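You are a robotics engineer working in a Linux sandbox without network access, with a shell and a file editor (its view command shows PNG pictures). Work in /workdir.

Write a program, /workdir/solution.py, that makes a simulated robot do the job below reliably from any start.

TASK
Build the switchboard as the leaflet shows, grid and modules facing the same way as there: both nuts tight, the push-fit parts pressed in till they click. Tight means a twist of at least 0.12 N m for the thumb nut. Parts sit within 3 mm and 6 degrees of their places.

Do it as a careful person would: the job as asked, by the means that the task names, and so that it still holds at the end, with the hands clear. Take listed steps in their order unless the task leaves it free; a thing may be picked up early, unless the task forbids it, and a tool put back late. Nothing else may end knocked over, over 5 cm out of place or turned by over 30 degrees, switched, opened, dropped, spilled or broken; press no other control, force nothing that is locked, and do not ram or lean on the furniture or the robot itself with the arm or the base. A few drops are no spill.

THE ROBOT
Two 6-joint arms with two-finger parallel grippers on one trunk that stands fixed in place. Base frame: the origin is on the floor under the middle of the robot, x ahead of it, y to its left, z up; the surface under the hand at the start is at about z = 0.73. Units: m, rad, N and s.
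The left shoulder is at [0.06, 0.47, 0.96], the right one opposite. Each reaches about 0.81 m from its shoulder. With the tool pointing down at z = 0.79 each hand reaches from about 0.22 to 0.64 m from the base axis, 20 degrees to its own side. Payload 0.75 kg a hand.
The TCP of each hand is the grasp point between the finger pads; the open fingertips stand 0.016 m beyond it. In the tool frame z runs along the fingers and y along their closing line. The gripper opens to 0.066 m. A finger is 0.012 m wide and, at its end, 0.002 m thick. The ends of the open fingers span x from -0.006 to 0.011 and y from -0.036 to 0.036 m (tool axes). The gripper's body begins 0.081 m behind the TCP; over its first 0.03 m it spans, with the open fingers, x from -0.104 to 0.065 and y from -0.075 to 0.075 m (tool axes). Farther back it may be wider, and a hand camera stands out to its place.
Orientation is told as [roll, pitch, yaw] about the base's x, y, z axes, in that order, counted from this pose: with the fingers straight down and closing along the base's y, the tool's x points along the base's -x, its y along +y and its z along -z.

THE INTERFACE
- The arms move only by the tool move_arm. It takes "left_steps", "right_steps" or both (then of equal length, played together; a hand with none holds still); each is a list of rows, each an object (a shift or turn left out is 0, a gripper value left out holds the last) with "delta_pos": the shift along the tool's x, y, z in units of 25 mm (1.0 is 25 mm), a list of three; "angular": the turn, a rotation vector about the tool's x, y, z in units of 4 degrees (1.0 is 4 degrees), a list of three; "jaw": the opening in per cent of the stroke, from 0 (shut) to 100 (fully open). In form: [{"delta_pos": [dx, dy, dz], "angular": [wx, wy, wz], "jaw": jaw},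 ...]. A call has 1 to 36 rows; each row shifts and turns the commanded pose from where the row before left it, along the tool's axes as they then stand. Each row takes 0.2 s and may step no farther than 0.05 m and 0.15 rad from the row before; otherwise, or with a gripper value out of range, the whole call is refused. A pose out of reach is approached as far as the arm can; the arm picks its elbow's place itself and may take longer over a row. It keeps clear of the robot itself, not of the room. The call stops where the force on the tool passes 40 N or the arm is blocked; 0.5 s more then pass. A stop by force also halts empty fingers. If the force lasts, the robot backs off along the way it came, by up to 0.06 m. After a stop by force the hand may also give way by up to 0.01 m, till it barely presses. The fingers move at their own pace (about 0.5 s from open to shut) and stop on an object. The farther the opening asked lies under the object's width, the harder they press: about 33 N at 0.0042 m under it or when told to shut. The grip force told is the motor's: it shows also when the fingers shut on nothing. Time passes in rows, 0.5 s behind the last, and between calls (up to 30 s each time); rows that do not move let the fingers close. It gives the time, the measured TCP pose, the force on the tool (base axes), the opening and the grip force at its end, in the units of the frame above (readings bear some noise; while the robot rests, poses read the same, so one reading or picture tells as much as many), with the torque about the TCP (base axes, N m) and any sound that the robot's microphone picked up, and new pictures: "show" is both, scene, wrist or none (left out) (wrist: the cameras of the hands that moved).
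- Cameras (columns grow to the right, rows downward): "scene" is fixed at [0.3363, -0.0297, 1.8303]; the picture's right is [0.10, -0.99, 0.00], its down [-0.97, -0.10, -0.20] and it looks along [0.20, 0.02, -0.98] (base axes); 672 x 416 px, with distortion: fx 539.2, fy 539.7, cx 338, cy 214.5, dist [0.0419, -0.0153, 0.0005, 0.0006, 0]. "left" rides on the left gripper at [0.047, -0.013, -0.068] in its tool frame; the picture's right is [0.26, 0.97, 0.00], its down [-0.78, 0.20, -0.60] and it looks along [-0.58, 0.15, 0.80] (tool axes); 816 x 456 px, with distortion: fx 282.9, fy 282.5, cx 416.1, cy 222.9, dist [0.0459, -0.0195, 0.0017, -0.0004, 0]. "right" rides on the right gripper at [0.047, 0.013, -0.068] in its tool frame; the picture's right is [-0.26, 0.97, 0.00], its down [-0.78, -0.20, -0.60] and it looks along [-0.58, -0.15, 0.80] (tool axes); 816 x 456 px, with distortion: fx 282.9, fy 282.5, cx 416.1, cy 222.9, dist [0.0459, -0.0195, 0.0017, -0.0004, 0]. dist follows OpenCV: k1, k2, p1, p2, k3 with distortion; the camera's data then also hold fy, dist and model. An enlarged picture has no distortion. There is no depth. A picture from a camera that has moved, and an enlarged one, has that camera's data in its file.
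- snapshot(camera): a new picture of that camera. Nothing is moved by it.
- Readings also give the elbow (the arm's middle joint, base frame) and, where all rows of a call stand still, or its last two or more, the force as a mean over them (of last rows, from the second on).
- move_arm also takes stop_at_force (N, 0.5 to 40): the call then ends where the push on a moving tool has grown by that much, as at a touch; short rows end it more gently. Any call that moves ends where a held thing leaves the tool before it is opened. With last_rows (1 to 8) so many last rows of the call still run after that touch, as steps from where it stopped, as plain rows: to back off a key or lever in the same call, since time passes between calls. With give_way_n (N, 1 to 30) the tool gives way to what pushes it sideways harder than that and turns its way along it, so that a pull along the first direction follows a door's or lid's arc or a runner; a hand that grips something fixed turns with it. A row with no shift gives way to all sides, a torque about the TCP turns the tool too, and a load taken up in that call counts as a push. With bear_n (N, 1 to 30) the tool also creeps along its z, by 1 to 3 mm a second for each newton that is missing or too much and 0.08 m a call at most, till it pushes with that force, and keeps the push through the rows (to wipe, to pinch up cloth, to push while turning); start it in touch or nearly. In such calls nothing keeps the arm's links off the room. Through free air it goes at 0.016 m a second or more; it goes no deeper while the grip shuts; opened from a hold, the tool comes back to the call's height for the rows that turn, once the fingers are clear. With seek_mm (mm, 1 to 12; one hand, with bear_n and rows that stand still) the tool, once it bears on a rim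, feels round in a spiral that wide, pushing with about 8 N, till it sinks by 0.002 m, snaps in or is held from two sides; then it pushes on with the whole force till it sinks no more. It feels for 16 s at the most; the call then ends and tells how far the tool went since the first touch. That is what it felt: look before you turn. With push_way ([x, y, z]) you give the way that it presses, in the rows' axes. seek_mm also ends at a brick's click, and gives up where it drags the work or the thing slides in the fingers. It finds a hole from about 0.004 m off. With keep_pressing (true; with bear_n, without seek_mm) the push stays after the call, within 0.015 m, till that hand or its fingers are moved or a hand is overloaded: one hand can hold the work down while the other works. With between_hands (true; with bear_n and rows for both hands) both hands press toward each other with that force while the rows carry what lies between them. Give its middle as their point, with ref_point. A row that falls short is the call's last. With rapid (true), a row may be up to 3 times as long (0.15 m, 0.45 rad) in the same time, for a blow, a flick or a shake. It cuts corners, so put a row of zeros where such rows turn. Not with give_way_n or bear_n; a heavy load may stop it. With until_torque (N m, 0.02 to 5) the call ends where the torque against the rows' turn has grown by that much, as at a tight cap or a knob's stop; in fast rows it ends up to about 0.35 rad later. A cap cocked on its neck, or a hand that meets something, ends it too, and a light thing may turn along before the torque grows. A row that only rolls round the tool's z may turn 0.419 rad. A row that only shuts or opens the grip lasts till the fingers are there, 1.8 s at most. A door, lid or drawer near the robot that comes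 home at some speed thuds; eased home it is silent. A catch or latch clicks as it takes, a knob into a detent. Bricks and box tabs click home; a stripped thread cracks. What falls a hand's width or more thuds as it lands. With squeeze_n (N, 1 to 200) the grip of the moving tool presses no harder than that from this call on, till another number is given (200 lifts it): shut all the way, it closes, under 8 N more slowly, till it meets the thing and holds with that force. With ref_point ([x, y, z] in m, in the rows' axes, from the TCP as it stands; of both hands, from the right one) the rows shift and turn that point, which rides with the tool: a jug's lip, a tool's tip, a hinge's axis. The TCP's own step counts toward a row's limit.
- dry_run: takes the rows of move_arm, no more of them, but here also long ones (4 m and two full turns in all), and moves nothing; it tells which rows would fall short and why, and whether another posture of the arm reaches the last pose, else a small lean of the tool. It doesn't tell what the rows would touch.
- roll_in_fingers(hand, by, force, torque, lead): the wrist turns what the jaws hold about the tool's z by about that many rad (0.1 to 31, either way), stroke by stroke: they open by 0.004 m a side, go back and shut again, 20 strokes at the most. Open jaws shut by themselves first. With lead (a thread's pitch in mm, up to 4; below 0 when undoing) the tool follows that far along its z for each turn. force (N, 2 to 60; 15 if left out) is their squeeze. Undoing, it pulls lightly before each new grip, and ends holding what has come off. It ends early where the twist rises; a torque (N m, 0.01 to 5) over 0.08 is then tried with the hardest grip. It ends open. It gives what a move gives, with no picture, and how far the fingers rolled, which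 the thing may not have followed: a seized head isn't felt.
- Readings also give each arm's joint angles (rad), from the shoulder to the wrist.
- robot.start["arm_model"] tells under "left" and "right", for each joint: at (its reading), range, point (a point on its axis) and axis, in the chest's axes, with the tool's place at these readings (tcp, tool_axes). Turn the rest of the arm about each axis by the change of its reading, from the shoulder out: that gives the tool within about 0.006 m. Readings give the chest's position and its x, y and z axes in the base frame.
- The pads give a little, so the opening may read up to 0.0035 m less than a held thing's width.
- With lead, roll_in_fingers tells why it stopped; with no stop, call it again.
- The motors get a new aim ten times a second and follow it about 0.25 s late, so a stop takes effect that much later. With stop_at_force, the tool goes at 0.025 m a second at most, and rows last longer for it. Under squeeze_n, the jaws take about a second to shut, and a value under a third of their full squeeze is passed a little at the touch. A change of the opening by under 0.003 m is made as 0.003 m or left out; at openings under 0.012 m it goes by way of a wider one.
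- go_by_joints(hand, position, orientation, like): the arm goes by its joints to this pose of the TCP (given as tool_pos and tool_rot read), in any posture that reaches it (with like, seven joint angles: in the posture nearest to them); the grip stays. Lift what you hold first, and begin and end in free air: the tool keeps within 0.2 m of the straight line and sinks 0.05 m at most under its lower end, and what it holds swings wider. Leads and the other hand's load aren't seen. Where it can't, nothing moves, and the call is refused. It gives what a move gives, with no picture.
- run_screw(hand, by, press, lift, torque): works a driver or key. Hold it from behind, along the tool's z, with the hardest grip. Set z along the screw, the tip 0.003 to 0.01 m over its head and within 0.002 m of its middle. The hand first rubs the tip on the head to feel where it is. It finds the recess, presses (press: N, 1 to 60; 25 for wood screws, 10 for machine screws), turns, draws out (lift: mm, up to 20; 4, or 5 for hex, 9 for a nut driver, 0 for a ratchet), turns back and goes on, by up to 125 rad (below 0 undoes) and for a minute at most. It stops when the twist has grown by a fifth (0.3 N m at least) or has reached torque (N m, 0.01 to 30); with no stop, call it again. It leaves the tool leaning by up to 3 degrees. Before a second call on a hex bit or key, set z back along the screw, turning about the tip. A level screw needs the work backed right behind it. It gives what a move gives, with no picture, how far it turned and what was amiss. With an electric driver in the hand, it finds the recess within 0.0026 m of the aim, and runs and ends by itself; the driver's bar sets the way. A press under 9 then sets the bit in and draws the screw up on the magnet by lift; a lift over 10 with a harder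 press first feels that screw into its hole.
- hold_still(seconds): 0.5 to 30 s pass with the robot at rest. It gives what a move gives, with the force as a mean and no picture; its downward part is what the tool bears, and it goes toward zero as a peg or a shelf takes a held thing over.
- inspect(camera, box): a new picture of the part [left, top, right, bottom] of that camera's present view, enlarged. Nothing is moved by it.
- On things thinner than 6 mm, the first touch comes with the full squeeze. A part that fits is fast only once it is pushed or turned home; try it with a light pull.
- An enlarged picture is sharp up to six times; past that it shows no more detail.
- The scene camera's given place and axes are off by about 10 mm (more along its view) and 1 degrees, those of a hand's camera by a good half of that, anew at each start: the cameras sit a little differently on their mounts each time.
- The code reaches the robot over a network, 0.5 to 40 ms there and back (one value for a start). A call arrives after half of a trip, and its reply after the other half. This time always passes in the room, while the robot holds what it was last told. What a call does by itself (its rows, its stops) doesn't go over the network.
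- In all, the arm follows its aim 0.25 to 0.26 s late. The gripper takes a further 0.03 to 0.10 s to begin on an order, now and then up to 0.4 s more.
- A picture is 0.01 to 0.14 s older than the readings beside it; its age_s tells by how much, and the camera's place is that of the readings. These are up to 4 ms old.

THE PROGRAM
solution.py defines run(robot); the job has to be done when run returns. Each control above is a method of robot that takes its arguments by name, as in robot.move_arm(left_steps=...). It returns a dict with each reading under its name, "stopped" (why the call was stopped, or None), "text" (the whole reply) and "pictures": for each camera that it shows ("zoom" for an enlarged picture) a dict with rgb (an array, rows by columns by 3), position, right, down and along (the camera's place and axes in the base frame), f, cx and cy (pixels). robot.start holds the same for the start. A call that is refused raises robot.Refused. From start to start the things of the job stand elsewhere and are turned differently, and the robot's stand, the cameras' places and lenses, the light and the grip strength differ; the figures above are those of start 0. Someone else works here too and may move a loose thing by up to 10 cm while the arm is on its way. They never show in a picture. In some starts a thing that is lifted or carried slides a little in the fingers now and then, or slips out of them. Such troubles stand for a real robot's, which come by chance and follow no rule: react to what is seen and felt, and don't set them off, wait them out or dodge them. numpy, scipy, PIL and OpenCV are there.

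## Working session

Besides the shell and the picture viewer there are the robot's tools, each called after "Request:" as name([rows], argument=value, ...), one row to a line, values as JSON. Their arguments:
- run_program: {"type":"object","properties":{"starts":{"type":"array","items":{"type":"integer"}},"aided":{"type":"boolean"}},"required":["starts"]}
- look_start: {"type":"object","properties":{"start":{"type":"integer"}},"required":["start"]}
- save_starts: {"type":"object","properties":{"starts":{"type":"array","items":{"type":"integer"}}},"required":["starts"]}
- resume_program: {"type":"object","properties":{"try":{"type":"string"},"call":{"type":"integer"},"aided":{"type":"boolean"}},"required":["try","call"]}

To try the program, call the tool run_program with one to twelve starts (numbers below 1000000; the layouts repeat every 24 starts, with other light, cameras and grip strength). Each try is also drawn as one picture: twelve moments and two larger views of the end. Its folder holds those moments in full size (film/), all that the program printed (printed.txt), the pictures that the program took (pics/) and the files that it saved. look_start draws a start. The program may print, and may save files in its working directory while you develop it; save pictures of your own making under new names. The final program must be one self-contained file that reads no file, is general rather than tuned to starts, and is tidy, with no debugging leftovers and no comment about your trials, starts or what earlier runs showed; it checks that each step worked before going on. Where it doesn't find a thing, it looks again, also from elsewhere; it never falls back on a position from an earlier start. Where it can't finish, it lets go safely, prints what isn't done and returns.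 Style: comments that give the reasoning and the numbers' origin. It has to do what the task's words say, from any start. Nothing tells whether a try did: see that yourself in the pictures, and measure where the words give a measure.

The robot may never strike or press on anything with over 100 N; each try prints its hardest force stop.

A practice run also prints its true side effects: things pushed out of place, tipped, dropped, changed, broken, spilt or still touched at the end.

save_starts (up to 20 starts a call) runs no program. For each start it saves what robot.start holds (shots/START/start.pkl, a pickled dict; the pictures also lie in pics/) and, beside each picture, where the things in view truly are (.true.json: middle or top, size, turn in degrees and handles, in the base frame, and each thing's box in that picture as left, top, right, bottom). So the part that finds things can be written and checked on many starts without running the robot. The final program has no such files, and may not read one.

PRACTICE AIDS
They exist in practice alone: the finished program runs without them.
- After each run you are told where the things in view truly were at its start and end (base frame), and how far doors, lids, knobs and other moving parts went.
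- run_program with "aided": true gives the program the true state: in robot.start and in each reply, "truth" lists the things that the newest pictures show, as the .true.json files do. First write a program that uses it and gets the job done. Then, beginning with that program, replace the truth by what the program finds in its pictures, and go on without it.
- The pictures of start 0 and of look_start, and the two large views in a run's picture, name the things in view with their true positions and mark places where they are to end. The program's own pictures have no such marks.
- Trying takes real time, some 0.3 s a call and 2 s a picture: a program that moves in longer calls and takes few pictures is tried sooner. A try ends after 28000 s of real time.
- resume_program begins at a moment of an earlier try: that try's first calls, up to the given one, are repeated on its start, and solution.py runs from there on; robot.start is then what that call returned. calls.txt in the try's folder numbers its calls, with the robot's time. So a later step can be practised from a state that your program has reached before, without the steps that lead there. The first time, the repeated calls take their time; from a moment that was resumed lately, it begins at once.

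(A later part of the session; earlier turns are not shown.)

```bash
cd /workdir && ls && wc -l src/*.py dev/*.py && cat mk.sh rs.sh o.sh sel.sh && cat src/00_head.py src/10_shape.py src/15_parts.py
```

```text
dev
mk.sh
o.sh
pics
rs.sh
runs
sel.sh
shots
solution.py
src
start0
w
   111 src/00_head.py
   105 src/10_shape.py
   107 src/15_parts.py
   242 src/20_vision.py
   102 src/25_search.py
    91 src/30_chart.py
   228 src/40_arm.py
    57 src/50_grasp.py
   177 src/60_bench.py
   117 src/64_plan.py
    99 src/68_hands.py
   211 src/70_build.py
    39 dev/base0.py
    23 dev/draw.py
    41 dev/e1.py
    54 dev/e2.py
    13 dev/full.py
    65 dev/geo.py
    99 dev/harness.py
    32 dev/kin0.py
  2013 total
#!/bin/bash
# usage: mk.sh experiment.py
cat src/*.py dev/draw.py dev/harness.py $1 > solution.py && python -m py_compile solution.py && rm -rf __pycache__
#!/bin/bash
# usage: rs.sh RUN CALL  -> prepares a resumed build
echo /workdir/runs/$1/cp_$2.pkl > w/resume.txt; ls runs/$1/cp_$2.pkl; ./mk.sh ${3:-dev/full.py}
#!/bin/bash
# usage: o.sh [run dir]
d=${1:-$(ls -d runs/* | tail -1)}
sed 's/ dq .*//; s/  */ /g; s/np.float64//g' $d/out.txt | cut -c1-${W:-260}
W=${W:-170} ./o.sh runs/$1 | awk -v a=$2 -v b=$3 '$1>=a && $1<=b'
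"""Builds the switchboard."""
import collections
import functools
import itertools

import cv2
import numpy as np
from scipy.linalg import block_diag
from scipy.spatial import ConvexHull, cKDTree
from scipy.spatial.transform import Rotation

MM = 0.001
DEG = np.pi / 180
TABLE = 0.73  # height of the table top, from the task
UP = np.array([0.0, 0.0, 1.0])


# --------------------------------------------------------------------------------------
# Poses are 4 x 4 matrices; a twist is (shift, rotation vector) about a named point.
# --------------------------------------------------------------------------------------

def turn(vector):
    return cv2.Rodrigues(np.asarray(vector, float))[0]


def turn_of(R):
    return Rotation.from_matrix(R[:3, :3]).as_rotvec()


def rx(a):
    c, s = np.cos(a), np.sin(a)
    return np.array([[1.0, 0, 0], [0, c, -s], [0, s, c]])


def ry(a):
    c, s = np.cos(a), np.sin(a)
    return np.array([[c, 0, s], [0, 1.0, 0], [-s, 0, c]])


def rz(a):
    c, s = np.cos(a), np.sin(a)
    return np.array([[c, -s, 0], [s, c, 0], [0, 0, 1.0]])


def pose(p=(0, 0, 0), R=None):
    T = np.eye(4)
    T[:3, 3] = p
    if R is not None:
        T[:3, :3] = R
    return T


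def inv(T):
    return pose(-T[:3, :3].T @ T[:3, 3], T[:3, :3].T)


def apply(T, points):
    return np.asarray(points, float) @ T[:3, :3].T + T[:3, 3]


def raised(T, dz):
    return pose(UP * dz) @ T


def twist_pose(twist, about):
    R = turn(twist[3:])
    return pose(about + twist[:3] - R @ about, R)


def twist_of(D, about):
    return np.r_[apply(D, about) - about, turn_of(D)]


def yaw_of(T):
    return np.arctan2(T[1, 0] - T[0, 1], T[0, 0] + T[1, 1])


def tilt_of(T):
    return np.arccos(np.clip(T[2, 2], -1, 1))


def wrap(angle, period=2 * np.pi):
    return (angle + period / 2) % period - period / 2


def norm(v):
    return np.linalg.norm(v, axis=-1)


def unit(v):
    return v / np.maximum(norm(v), 1e-12)[..., None]


def spread_of(mm, degrees):
    """A twist's standard deviations, each given for all three axes or axis by axis."""
    return np.r_[np.ones(3) * mm * MM, np.ones(3) * degrees * DEG]


def lattice(low, high, pace):
    return np.array(list(itertools.product(*[np.linspace(a, b, int(np.ceil((b - a) / pace)) + 1) for a, b in zip(low, high)])))


def flat(T):
    """The pose of a part that stands on the table under T."""
    return pose((T[0, 3], T[1, 3], TABLE), rz(yaw_of(T)))


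def on_table(mm, degrees):
    return spread_of((mm, mm, 0.05), (0.05, 0.05, degrees))


# --------------------------------------------------------------------------------------
# Shapes: unions of convex solids that can be ray-cast and whose edges can be looked for.
# --------------------------------------------------------------------------------------

class Solid:
    """A convex solid. `lines` are its straight edges, `rings` its round ones."""

    def __init__(self, corners, colour, lines=(), rings=()):
        self.corners = np.array(corners, float) * MM
        self.planes = np.unique(ConvexHull(self.corners).equations.round(7), axis=0)
        self.colour = colour
        self.lines = np.array(lines, float).reshape(-1, 2, 3) * MM
        self.rings = np.array(rings, float).reshape(-1, 4) * MM


def prism(outline, z0, z1, colour):
    top = [(x, y, z1) for x, y in outline]
    return Solid(top + [(x, y, z0) for x, y in outline], colour, list(zip(top, top[1:] + top[:1])))


def box(x, y, wide, deep, z0, z1, colour, bevel=0.0, corner=0.0):
    """A rounded edge shows 0.29 of its radius inside of both its faces."""
    def ring(z, inset):
        return [(x + a * (wide / 2 - inset), y + b * (deep / 2 - inset), z)
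                for a, b in ((-1, -1), (1, -1), (1, 1), (-1, 1))]
    cut = 0.29 * bevel
    lines = list(zip(ring(z0, 0.29 * corner), ring(z1, 0.29 * corner)))
    for level in ring(z0 + cut, cut), ring(z1 - cut, cut):
        lines += zip(level, level[1:] + level[:1])
    return Solid(ring(z0, 0) + ring(z1, 0), colour, lines)


def cylinder(x, y, across, z0, z1, colour, bevel=0.0):
    angles = np.arange(16) * np.pi / 8
    r, cut = across / 2, 0.29 * bevel
    corners = [(x + r * np.cos(a), y + r * np.sin(a), z) for a in angles for z in (z0, z1)]
    rings = [(x, y, z1 - cut, r - cut)] + ([(x, y, z0 + cut, r - cut)] if z1 - z0 > 0.5 else [])
    solid = Solid(corners, colour, rings=rings)
    solid.barrel = np.array([x, y, z0 + bevel, z1 - bevel, r]) * MM
    return solid


class Shape:
    def __init__(self, solids, spacing):
        self.solids = solids
        self.planes = np.vstack([s.planes for s in solids])
        self.first = np.cumsum([0] + [len(s.planes) for s in solids])[:-1]
        self.owner = np.repeat(np.arange(len(solids)), [len(s.planes) for s in solids])
        self.colours = np.array([s.colour for s in solids], float)
        corners = np.vstack([s.corners for s in solids])
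        self.low, self.high = corners.min(0), corners.max(0)
        self.middle = (self.low + self.high) / 2
        self.radius = norm(corners - self.middle).max()
        self.hull = corners[ConvexHull(corners).vertices]
        self.spacing = spacing * MM
        self.barrels = [s.barrel for s in solids if len(s.rings) == 2 and s.barrel[3] - s.barrel[2] > 3 * MM]
        points, ways = [np.zeros((0, 3))], [np.zeros((0, 3))]
        for solid in solids:
            for a, b in solid.lines:
                length = norm(b - a)
                if length > 2.6 * MM:
                    n = max(2, round(length / self.spacing + 0.01))
                    rim = min(0.25, 1.0 * MM / length)  # corners are rounded: keep off them
                    share = rim + (1 - 2 * rim) * (np.arange(n) + 0.5) / n
                    points.append(a + np.outer(share, b - a))
                    ways.append(np.tile((b - a) / length, (n, 1)))
            for x, y, z, r in solid.rings:
                n = max(8, round(2 * np.pi * r / min(self.spacing, 2 * MM)))
                c, s = np.cos(np.arange(n) * 2 * np.pi / n), np.sin(np.arange(n) * 2 * np.pi / n)
                points.append(np.c_[x + r * c, y + r * s, np.full(n, z)])
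                ways.append(np.c_[-s, c, np.zeros(n)])
        self.points, self.ways = np.vstack(points), np.vstack(ways)

    def edges(self, eye):
        """Edge points with their directions; a cylinder's outline depends on the eye."""
        points, ways = [self.points], [self.ways]
        for x, y, z0, z1, r in self.barrels:
            away = eye[:2] - (x, y)
            spread = np.arccos(min(1.0, r / max(norm(away), 1e-9)))
            n = max(2, round((z1 - z0) / min(self.spacing, 2 * MM)))
            z = z0 + (z1 - z0) * (np.arange(n) + 0.5) / n
            for a in np.arctan2(away[1], away[0]) + np.array([-spread, spread]):
                points.append(np.c_[np.tile((x + r * np.cos(a), y + r * np.sin(a)), (n, 1)), z])
                ways.append(np.tile(UP, (n, 1)))
        return np.vstack(points), np.vstack(ways)

    def cast(self, eye, rays):
        """Distance, colour and normal where each ray first meets the shape."""
        slope = rays @ self.planes[:, :3].T
        slope[np.abs(slope) < 1e-9] = 1e-9
        t = -(self.planes[:, :3] @ eye + self.planes[:, 3]) / slope
        entries = np.where(slope < 0, t, -np.inf)
        enter = np.maximum.reduceat(entries, self.first, axis=1)
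        leave = np.minimum.reduceat(np.where(slope > 0, t, np.inf), self.first, axis=1)
        enter[(enter > leave) | (enter < 0)] = np.inf
        solid = enter.argmin(1)
        face = np.where(self.owner == solid[:, None], entries, -np.inf).argmax(1)
        return enter.min(1), self.colours[solid], self.planes[face, :3]

    def distance(self, points):
        """How far each point is outside the shape at least; below 0 inside."""
        beyond = points @ self.planes[:, :3].T + self.planes[:, 3]
        return np.maximum.reduceat(beyond, self.first, axis=1).min(1)


# --------------------------------------------------------------------------------------
# The parts, measured in enlarged pictures (mm). Each stands on z = 0, and +y is the way
# that is up in the leaflet: where the triangles, the earth pin and the red marks point.
# --------------------------------------------------------------------------------------

# Colours as the cameras give them in middling light; only their ratios matter.
TABLE_GREY, WHITE, DARK, BLACK = (128, 138, 151), (178, 186, 196), (58, 62, 74), (38, 42, 49)
RED, BRASS, WOOD, BROWN = (158, 52, 62), (180, 150, 60), (100, 78, 76), (115, 85, 75)
SLATE, TEAL, STEEL = (62, 70, 88), (47, 96, 120), (160, 170, 195)
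# The case's varnished wood as it mirrors the ceiling, nothing, or a lamp.
SHEENS = WOOD, (48, 32, 20), (190, 180, 190)

RIM, PLATE, STUD = 36, 4, 86  # the case's height, the grid's thickness, a stud's distance from the middle
WIDE, BARS, ROUND = ("outlet", "regulator"), ("red bar", "black bar"), ("nut", "knob")
# The leaflet's modules in its order, with the middles of their windows in the grid.
WINDOWS = [("outlet", -24.67, -35), ("outlet", 24.67, -35), ("regulator", 25.75, 35),
           ("switch", -37, 35), ("switch", -11.25, 35), ("switch", -62.75, -35), ("switch", 62.75, -35),
           ("pilot", -62.75, 35), ("fuse", 62.75, 35)]
MODULES = {kind for kind, _, _ in WINDOWS}
# The leaflet's steps: each part with its seat in the case's frame.
STEPS = [(kind, pose(np.array(place) * MM)) for kind, *place in [
    ("red bar", 0, 28, 10), ("black bar", 0, -28, 10), ("grid", 0, 0, RIM),
    ("nut", STUD, 0, RIM + PLATE), ("nut", -STUD, 0, RIM + PLATE), *[(*window, 28) for window in WINDOWS],
    ("cover", 0, 0, RIM), ("knob", 25.75, 35, 58)]]


def triangles(y, z):
    return [prism([(x - 6.4, y), (x + 6.4, y), (x, y + 8.4)], z, z + 0.2, WHITE) for x in (-30, 30)]


def case_shape():
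    solids = [box(0, 0, 204, 152, 0, 10, WOOD)] + triangles(66.7, RIM)
    for side, colour in (1, RED), (-1, BLACK):
        solids += [box(side * 91, 0, 22, 152, 0, RIM, WOOD, 0.5, 0.5), box(0, side * 71, 160, 10, 0, RIM, WOOD, 0.5, 0.5),
                   cylinder(side * STUD, 0, 4.5, RIM, 51, STEEL)]
        for wall in -1, 1:
            solids += [box(wall * 32.25, side * 28, 2.5, 14, 10, 16.5, colour),
                       box(0, side * 28 + wall * 8.25, 62, 2.5, 10, 16.5, colour)]
    return Shape(solids, 4)


def grid_shape():
    solids = [box(0, 0, 194.5, 28, 0, PLATE, SLATE), box(0, 0, 100, 14, PLATE, 14, SLATE, 0.8, 0.8)] + triangles(60, PLATE)
    for side in -1, 1:
        ends = sorted([-97.25, 97.25] + [x + way * (21.5 if kind in WIDE else 10.25)
                                         for kind, x, y in WINDOWS for way in (-1, 1) if y * side > 0])
        solids += [box((a + b) / 2, side * 35, b - a, 42, 0, PLATE, SLATE) for a, b in zip(ends[::2], ends[1::2])]
        solids += [box(0, side * 63.5, 194.5, 15, 0, PLATE, SLATE),
                   cylinder(side * STUD, 0, 6.6, PLATE - 0.1, PLATE + 0.05, BLACK)]
    return Shape(solids, 4)


def cover_shape():
    strips, skirt = [box(0, 0, 150, 24.4, 20, 22, TEAL)], []
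    for side in -1, 1:
        strips += [box(0, side * 66.3, 150, 17, 20, 22, TEAL), box(side * 87.9, 0, 25.8, 149.6, 20, 22, TEAL, 0, 3)]
        skirt += [box(side * 99.55, 0, 2.5, 149.6, 0, 20, TEAL, 0, 3), box(0, side * 73.55, 196.6, 2.5, 0, 20, TEAL)]
    # The shadows under the strips are darker than the cover, so they count as part of it.
    shadows = [Solid(strip.corners / MM * (1, 1, 0.01), BLACK) for strip in strips]
    return Shape(strips + skirt + shadows, 4)


def bar_shape(colour):
    return Shape([box(0, 0, 60, 12, 0, 15.3, colour, 0.5, 0.5)]
                 + [cylinder(12 * k, 0, 5.5, 15.3, 16.5, BRASS, 0.4) for k in range(-2, 3)], 2)


def module_shape(wide, *marks):
    return Shape([box(0, 0, wide, 44.2, 12, 30, WHITE, 0.5, 1.5), box(0, 0, wide - 3.2, 41.2, 0, 12, DARK, 0.5, 1), *marks], 2)


def dot(x, y, across):
    return cylinder(x, y, across, 30, 30.1, BLACK)


@functools.lru_cache(maxsize=64)
def finger_shape(gap):
    """The two fingers in the tool's frame; only their outlines near the tips are looked for."""
    solids = []
    for side in -1, 1:
        def section(z, low, high, inner, outer):
            return [(x, side * (gap / MM / 2 + y), z) for x, y in ((low, inner), (high, inner), (high, outer), (low, outer))]
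        tip, waist = section(16.1, -1.15, 8.77, 0.05, 2.02), section(-30, -17.34, 18.19, 4.42, 21.53)
        solids.append(Solid(tip + waist, BLACK, list(zip(tip, waist))[:3] + [tip[:2]]))
        solids.append(Solid(waist + section(-44, -22, 22, 4.4, 28) + section(-70, -22, 30, 4.4, 34), BLACK))
    return Shape(solids, 1.5)


SHAPES = {
    "case": case_shape(),
    "grid": grid_shape(),
    "cover": cover_shape(),
    "red bar": bar_shape((140, 60, 68)),
    "black bar": bar_shape((52, 57, 68)),
    "nut": Shape([cylinder(0, 0, 16, 0, 11, BRASS, 1), cylinder(0, 0, 7.1, 10.9, 11.05, (70, 58, 25))], 1.2),
    "knob": Shape([cylinder(0, 0, 24, 0, 14, BROWN, 2)], 1.5),
    "outlet": module_shape(45, dot(0, 11.1, 7.5), dot(-9.5, -7.9, 5.5), dot(9.5, -7.9, 5.5)),
    "regulator": module_shape(45, cylinder(0, 0, 6, 30, 38, (135, 148, 175), 0.8),
                              *[dot(17.5 * np.sin(k * 55 * DEG), 17.5 * np.cos(k * 55 * DEG), 2.1 + 0.4 * k)
                                for k in range(-2, 3)]),
    "switch": module_shape(22.8, box(0, 13.7, 8, 3.9, 33.9, 34.3, RED),
                           Solid([(8.5 * a, 18 * b, z) for a in (-1, 1) for b in (-1, 1) for z in (30, 32.2 + 1.6 * b)], WHITE)),
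    "pilot": module_shape(22.8, box(0, 0, 13.4, 25.7, 30, 32, RED, 0.5)),
    "fuse": module_shape(22.8, box(0, 0, 13.6, 30, 30, 33, BLACK, 0.5)),
}
```

```bash
cd /workdir && cat src/20_vision.py
```

```text
# --------------------------------------------------------------------------------------
# Seeing: a body is a (shape, pose) pair; its edges are looked for where it should be.
# --------------------------------------------------------------------------------------

class Picture:
    def __init__(self, data):
        self.rgb = data["rgb"].astype(np.float32)
        self.size = np.array(self.rgb.shape[1::-1])
        self.f = np.array([data["f"], data.get("fy", data["f"])])
        self.centre = np.array([data["cx"], data["cy"]])
        self.dist = np.array(data.get("dist", np.zeros(5)), float)
        axes = np.array([data["right"], data["down"], data["along"]]).T
        self.T = pose(data["position"], Rotation.from_matrix(axes).as_matrix())
        self.blurs = {}

    @property
    def eye(self):
        return self.T[:3, 3]

    def project(self, points):
        local = (points - self.eye) @ self.T[:3, :3]
        # The lens polynomial folds back far outside the picture, so it is cut off there.
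        x, y = np.moveaxis(local[..., :2] / np.maximum(local[..., 2:], 1e-4), -1, 0)
        k1, k2, p1, p2 = self.dist[:4]
        r2 = np.minimum(x * x + y * y, 3.2)
        grow = 1 + k1 * r2 + k2 * r2 * r2
        cx, cy = np.clip(x, -2, 2), np.clip(y, -2, 2)
        return np.stack([x * grow + 2 * p1 * cx * cy + p2 * (r2 + 2 * cx * cx),
                         y * grow + p1 * (r2 + 2 * cy * cy) + 2 * p2 * cx * cy], -1) * self.f + self.centre

    def rays(self, pixels):
        flat = ((np.asarray(pixels, float) - self.centre) / self.f).reshape(-1, 1, 2)
        flat = cv2.undistortPoints(flat, np.eye(3), self.dist).reshape(-1, 2)
        return unit(np.c_[flat, np.ones(len(flat))]) @ self.T[:3, :3].T

    def inside(self, pixels, margin=2):
        return ((pixels > margin) & (pixels < self.size - 1 - margin)).all(-1)

    def scale(self, point):
        """Metres to a pixel at this point."""
        return max((point - self.eye) @ self.T[:3, 2], 0.02) / self.f[0]

    def blurred(self, sigma):
        sigma = 2 ** (round(2 * np.log2(sigma)) / 2)
        if sigma not in self.blurs:
            self.blurs[sigma] = cv2.GaussianBlur(self.rgb, (0, 0), sigma)
        return self.blurs[sigma]

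    def sample(self, pixels, sigma=0.7):
        """The colours at a table (rows, columns, 2) of pixel places."""
        return cv2.remap(self.blurred(sigma), pixels.astype(np.float32), None, cv2.INTER_LINEAR,
                         borderMode=cv2.BORDER_REPLICATE)


def cast(eye, rays, bodies):
    """Distance, paint, brightness and index of the body (-1: the table) along each ray."""
    depth = np.where(rays[:, 2] < -0.01, (TABLE - eye[2]) / np.minimum(rays[:, 2], -0.01), 10.0)
    # The table is put 3 mm low so that it cannot swallow a flat part whose pose is a bit off.
    depth += 3 * MM
    colour = np.tile(np.array(TABLE_GREY, float), (len(rays), 1))
    light, which = np.ones(len(rays)), np.full(len(rays), -1)
    for i, (shape, T) in enumerate(bodies):
        to = apply(T, shape.middle) - eye
        near = np.flatnonzero(to @ to - np.maximum(rays @ to, 0) ** 2 < shape.radius ** 2)
        if len(near):
            t, own, normal = shape.cast(apply(inv(T), eye), rays[near] @ T[:3, :3])
            hit = t < depth[near]
            # The light comes from above: upright faces have about 0.65 of a top's brightness.
            light[near[hit]] = 0.65 + 0.35 * (normal[hit] @ T[2, :3])
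            depth[near[hit]], colour[near[hit]], which[near[hit]] = t[hit], own[hit], i
    return depth, colour, light, which


def contrast(a, b):
    return (b - a) / ((a + b) / 2 + 15)


class Edges:
    """The edge points of a body that should show in a picture, with the step in colour at each."""

    def __init__(self, picture, shape, T, others=()):
        self.picture, self.about = picture, apply(T, shape.middle)
        eye = picture.eye
        points, ways = shape.edges(apply(inv(T), eye))
        points, ways = apply(T, points), ways @ T[:3, :3].T
        across = np.cross(unit(points - eye), ways)
        seen = picture.inside(picture.project(points), 4) & (norm(across) > 0.3)
        points, ways, across = points[seen], ways[seen], unit(across[seen])
        far = norm(points - eye)
        step = np.maximum(0.5 * MM, 1.2 * far / picture.f[0])
        targets = np.vstack([points + k * across * step[:, None] for k in (-1, 1, 0)])
        depth, paint, light, which = (a.reshape(3, len(points), *a.shape[1:])
                                      for a in cast(eye, unit(targets - eye), [(shape, T), *others]))
        own = which[:2] == 0
        shown = (depth[2] > far - 1.5 * MM) & own.any(0) & (own | (depth[:2] > far - 4 * MM)).all(0)
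        looks = [np.where((paint == WOOD).all(-1, keepdims=True), sheen, paint) for sheen in SHEENS]
        jumps = np.array([contrast(*(look * light[..., None])[:2]) for look in looks])
        keep = shown & (norm(jumps[0]) > 0.28)
        self.points, self.ways, size = points[keep], ways[keep], np.maximum(norm(jumps[:, keep]), 0.28)
        # Times the whole step in colour that is expected, these give 1.
        self.hues = jumps[:, keep] / (size * np.minimum(size, 1.0))[..., None]
        # Where a thing meets the table its shadow blurs the edge, so those edges count little.
        foot = (which[:2] < 0).any(0) & (points[:, 2] < TABLE + 1.5 * MM)
        # Two faces of one paint differ by the light alone: in a shadow hardly, or the other way round.
        self.crease = norm(contrast(*paint[:2]))[keep] < 0.28
        self.weight = np.where(foot[keep], 0.25, np.where(self.crease, 0.6, 1.0))

    def __len__(self):
        return len(self.points)

    def placed(self, twist):
        """Points, pixels and the edges' normals in the picture, with the body moved by a twist."""
        D = twist_pose(twist, self.about)
        points = apply(D, self.points)
        pixels, ahead = self.picture.project(np.stack([points, points + self.ways @ D[:3, :3].T * 1e-4]))
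        along = unit(ahead - pixels)
        return points, pixels, np.c_[-along[:, 1], along[:, 0]]

    def slopes(self, points, pixels, normals):
        """Pixels along each normal for a unit of each part of a twist."""
        shift = ((self.picture.project(points + np.eye(3)[:, None] * 1e-5) - pixels) * normals).sum(2).T * 1e5
        return np.c_[shift, np.cross(points - self.about, shift)]

    def measure(self, twist, reach):
        """For each point: its slopes, how many pixels off the edge is, and how clear it is (0 to 1)."""
        points, pixels, normals = self.placed(twist)
        pace = max(0.5, reach / 10)
        offsets = np.arange(-round(reach / pace) - 2, round(reach / pace) + 3) * pace
        line = pixels[:, None] + offsets[:, None] * normals[:, None]
        side = normals[:, None, ::-1] * (1.5, -1.5)
        profile = sum(self.picture.sample(line + k * side, max(0.7, 0.7 * pace)) for k in (-1, 0, 1)) / 3
        rise = (profile[:, 4:] - profile[:, :-4]) / (profile.mean(1, keepdims=True) + 15)
        response = np.einsum("nkc,hnc->hnk", rise, self.hues).max(0)
        response = np.where(self.crease[:, None], np.maximum(response, -0.6 * response), response)
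        offsets = offsets[3:-3]
        peak = (response[:, 1:-1] >= response[:, :-2]) & (response[:, 1:-1] > response[:, 2:])
        liking = np.minimum(response[:, 1:-1], 0.6) * np.exp(-(offsets / reach) ** 2)
        best = np.where(peak, liking, -9).argmax(1)
        rows = np.arange(len(best))
        a, b, c = (response[rows, best + k] for k in range(3))
        fine = np.clip(0.5 * (a - c) / np.minimum(a - 2 * b + c, -1e-6), -0.5, 0.5)
        clear = np.clip((b - 0.05) / 0.15, 0, 1) * peak[rows, best] * self.picture.inside(pixels)
        return self.slopes(points, pixels, normals), offsets[best] + fine * pace, clear


class Fit:
    """A twist for each set of edges that lays it onto its picture, and the share of it that agrees."""

    def __init__(self, sets, spread, coarse=False):
        """`spread` is the joint covariance of the twists before looking."""
        reaches, twists = [], np.zeros((len(sets), 6))
        for i, edges in enumerate(sets):
            J = edges.slopes(*edges.placed(np.zeros(6)))
            own = spread[6 * i:6 * i + 6, 6 * i:6 * i + 6]
            reach = 2.5 * np.sqrt(((J @ own) * J).sum(1).mean())
            radius = 1.6 * reach * edges.picture.scale(edges.about)
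            # From far off, single edge points would take the wrong edges: slide the whole outline first.
            if coarse and reach > 8 and radius > 12 * MM:
                step = 3 * MM / norm(edges.points - edges.about).max()
                n = min(8, round(2.5 * np.sqrt(own[5, 5]) / step))
                _, D = slide(edges, min(radius, 0.11), np.arange(-n, n + 1) * step)[0]
                twists[i], reach = twist_of(D, edges.about), max(8, min(reach / 6, 20))
            reaches.append(np.clip(reach, 3.0, 40.0))
        last = 0
        while last < 2:
            last += max(reaches) <= 3.0
            found = []
            for edges, twist, reach in zip(sets, twists, reaches):
                J, off, clear = edges.measure(twist, reach)
                # Edges are found to 0.4 pixels, and the shapes are true to 0.12 mm.
                noise = np.maximum(np.hypot(0.4, 0.12 * MM * norm(J[:, :3])), reach / 8)
                found.append((J / noise[:, None], (off + J @ twist) / noise, clear * edges.weight))
            for width in 6, 4, 3, 2, 2:
                infos, pulls, self.scores = [], [], []
                for edges, twist, (J, off, clear) in zip(sets, twists, found):
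                    miss = off - J @ twist
                    # Neighbouring points err together: about six count as one measurement.
                    weight = clear / (1 + (miss / width) ** 2) ** 2 / 6
                    info, pull = J.T @ (J * weight[:, None]), J.T @ (weight * off)
                    # Shading shifts all edges of a body alike, by about a fifth of a pixel.
                    floor = np.r_[[0.2 * edges.picture.scale(edges.about)] * 3, [0.05 * DEG] * 3] ** 2
                    soften = np.linalg.inv(np.eye(6) + info * floor)
                    infos.append(soften @ info)
                    pulls.append(soften @ pull)
                    due = np.where(edges.crease, np.maximum(clear, 0.3 * edges.weight), edges.weight)
                    self.scores.append(clear @ np.exp(-0.5 * (miss / 2.5) ** 2) / due.sum())
                info = block_diag(*infos)
                solved = np.linalg.solve(np.eye(len(info)) + info @ spread, np.c_[np.concatenate(pulls), info])
                self.pull, self.gain = solved[:, 0], solved[:, 1:]
                twists = (spread @ self.pull).reshape(-1, 6)
            reaches = [max(0.6 * reach, 3.0) for reach in reaches]
        self.motions = [twist_pose(twist, edges.about) for twist, edges in zip(twists, sets)]


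def slide(edges, radius, turns=(0.0,), keep=1):
    """Coarse search: the best motions along the table (within `radius`, by these turns) with their scores."""
    picture, about = edges.picture, edges.about
    if len(edges) < 6:
        return []
    pace = max(1.0, max(1.2 * MM, radius / 14) / picture.scale(about))
    pick = np.arange(0, len(edges), 1 + len(edges) // 160)
    middle = picture.project(about)
    span = int(np.ceil(radius / picture.scale(about) / pace))
    placed = [edges.placed(np.r_[0, 0, 0, 0, 0, a])[1:] for a in turns]
    extent = min(max(np.abs(p[pick] - middle).max() for p, _ in placed), 2 * picture.size.max())
    half = int(extent / pace) + span + 3
    lattice = middle + pace * np.stack(np.meshgrid(*[np.arange(-half, half + 1)] * 2), -1)
    patch = np.log(picture.sample(lattice, 0.7 * pace) + 15)
    slope = np.concatenate(np.gradient(patch, axis=(1, 0)), 2) * picture.inside(lattice)[..., None]
    slope = slope.reshape(-1, 6)
    shifts = np.array([s for s in itertools.product(range(-span, span + 1), repeat=2) if np.hypot(*s) <= span + 0.5])
    hues = np.unique(edges.hues[:, pick], axis=0)
    weight = edges.weight[pick] / edges.weight[pick].sum()
    stride = np.array([1, 2 * half + 1])
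    scores = []
    for pixels, normals in placed:
        cells = np.clip(np.round((pixels[pick] - middle) / pace).astype(int) + half, span, 2 * half - span)
        wanted = (normals[pick, :, None] * hues[:, :, None]).reshape(len(hues), -1, 6).astype(np.float32)
        response = np.einsum("nkc,hnc->hnk", slope[(cells @ stride)[:, None] + shifts @ stride], wanted).max(0)
        scores.append(weight @ np.clip(response / 0.22, -0.5, 1))
    scores, found = np.array(scores), []
    for _ in range(keep):
        i, j = np.unravel_index(scores.argmax(), scores.shape)
        ray = picture.rays(middle + pace * shifts[j])[0]
        there = picture.eye + ray * (about[2] - picture.eye[2]) / min(ray[2], -0.05)
        found.append((float(scores[i, j]), twist_pose(np.r_[there - about, 0, 0, turns[i]], about)))
        scores[np.ix_(np.abs(wrap(np.array(turns) - turns[i])) < 25 * DEG, norm(shifts - shifts[j]) < 2.5)] = -1
    return found


def settle(picture, shape, T, spreads, others=()):
    """Fits one body from a rough pose, once for each spread: its score and its pose."""
    score = 0.0
    for spread in spreads:
        edges = Edges(picture, shape, T, others)
        if len(edges) < 10:
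            return 0.0, T
        fit = Fit([edges], np.diag(spread ** 2))
        score, T = fit.scores[0], fit.motions[0] @ T
    return score, T
```

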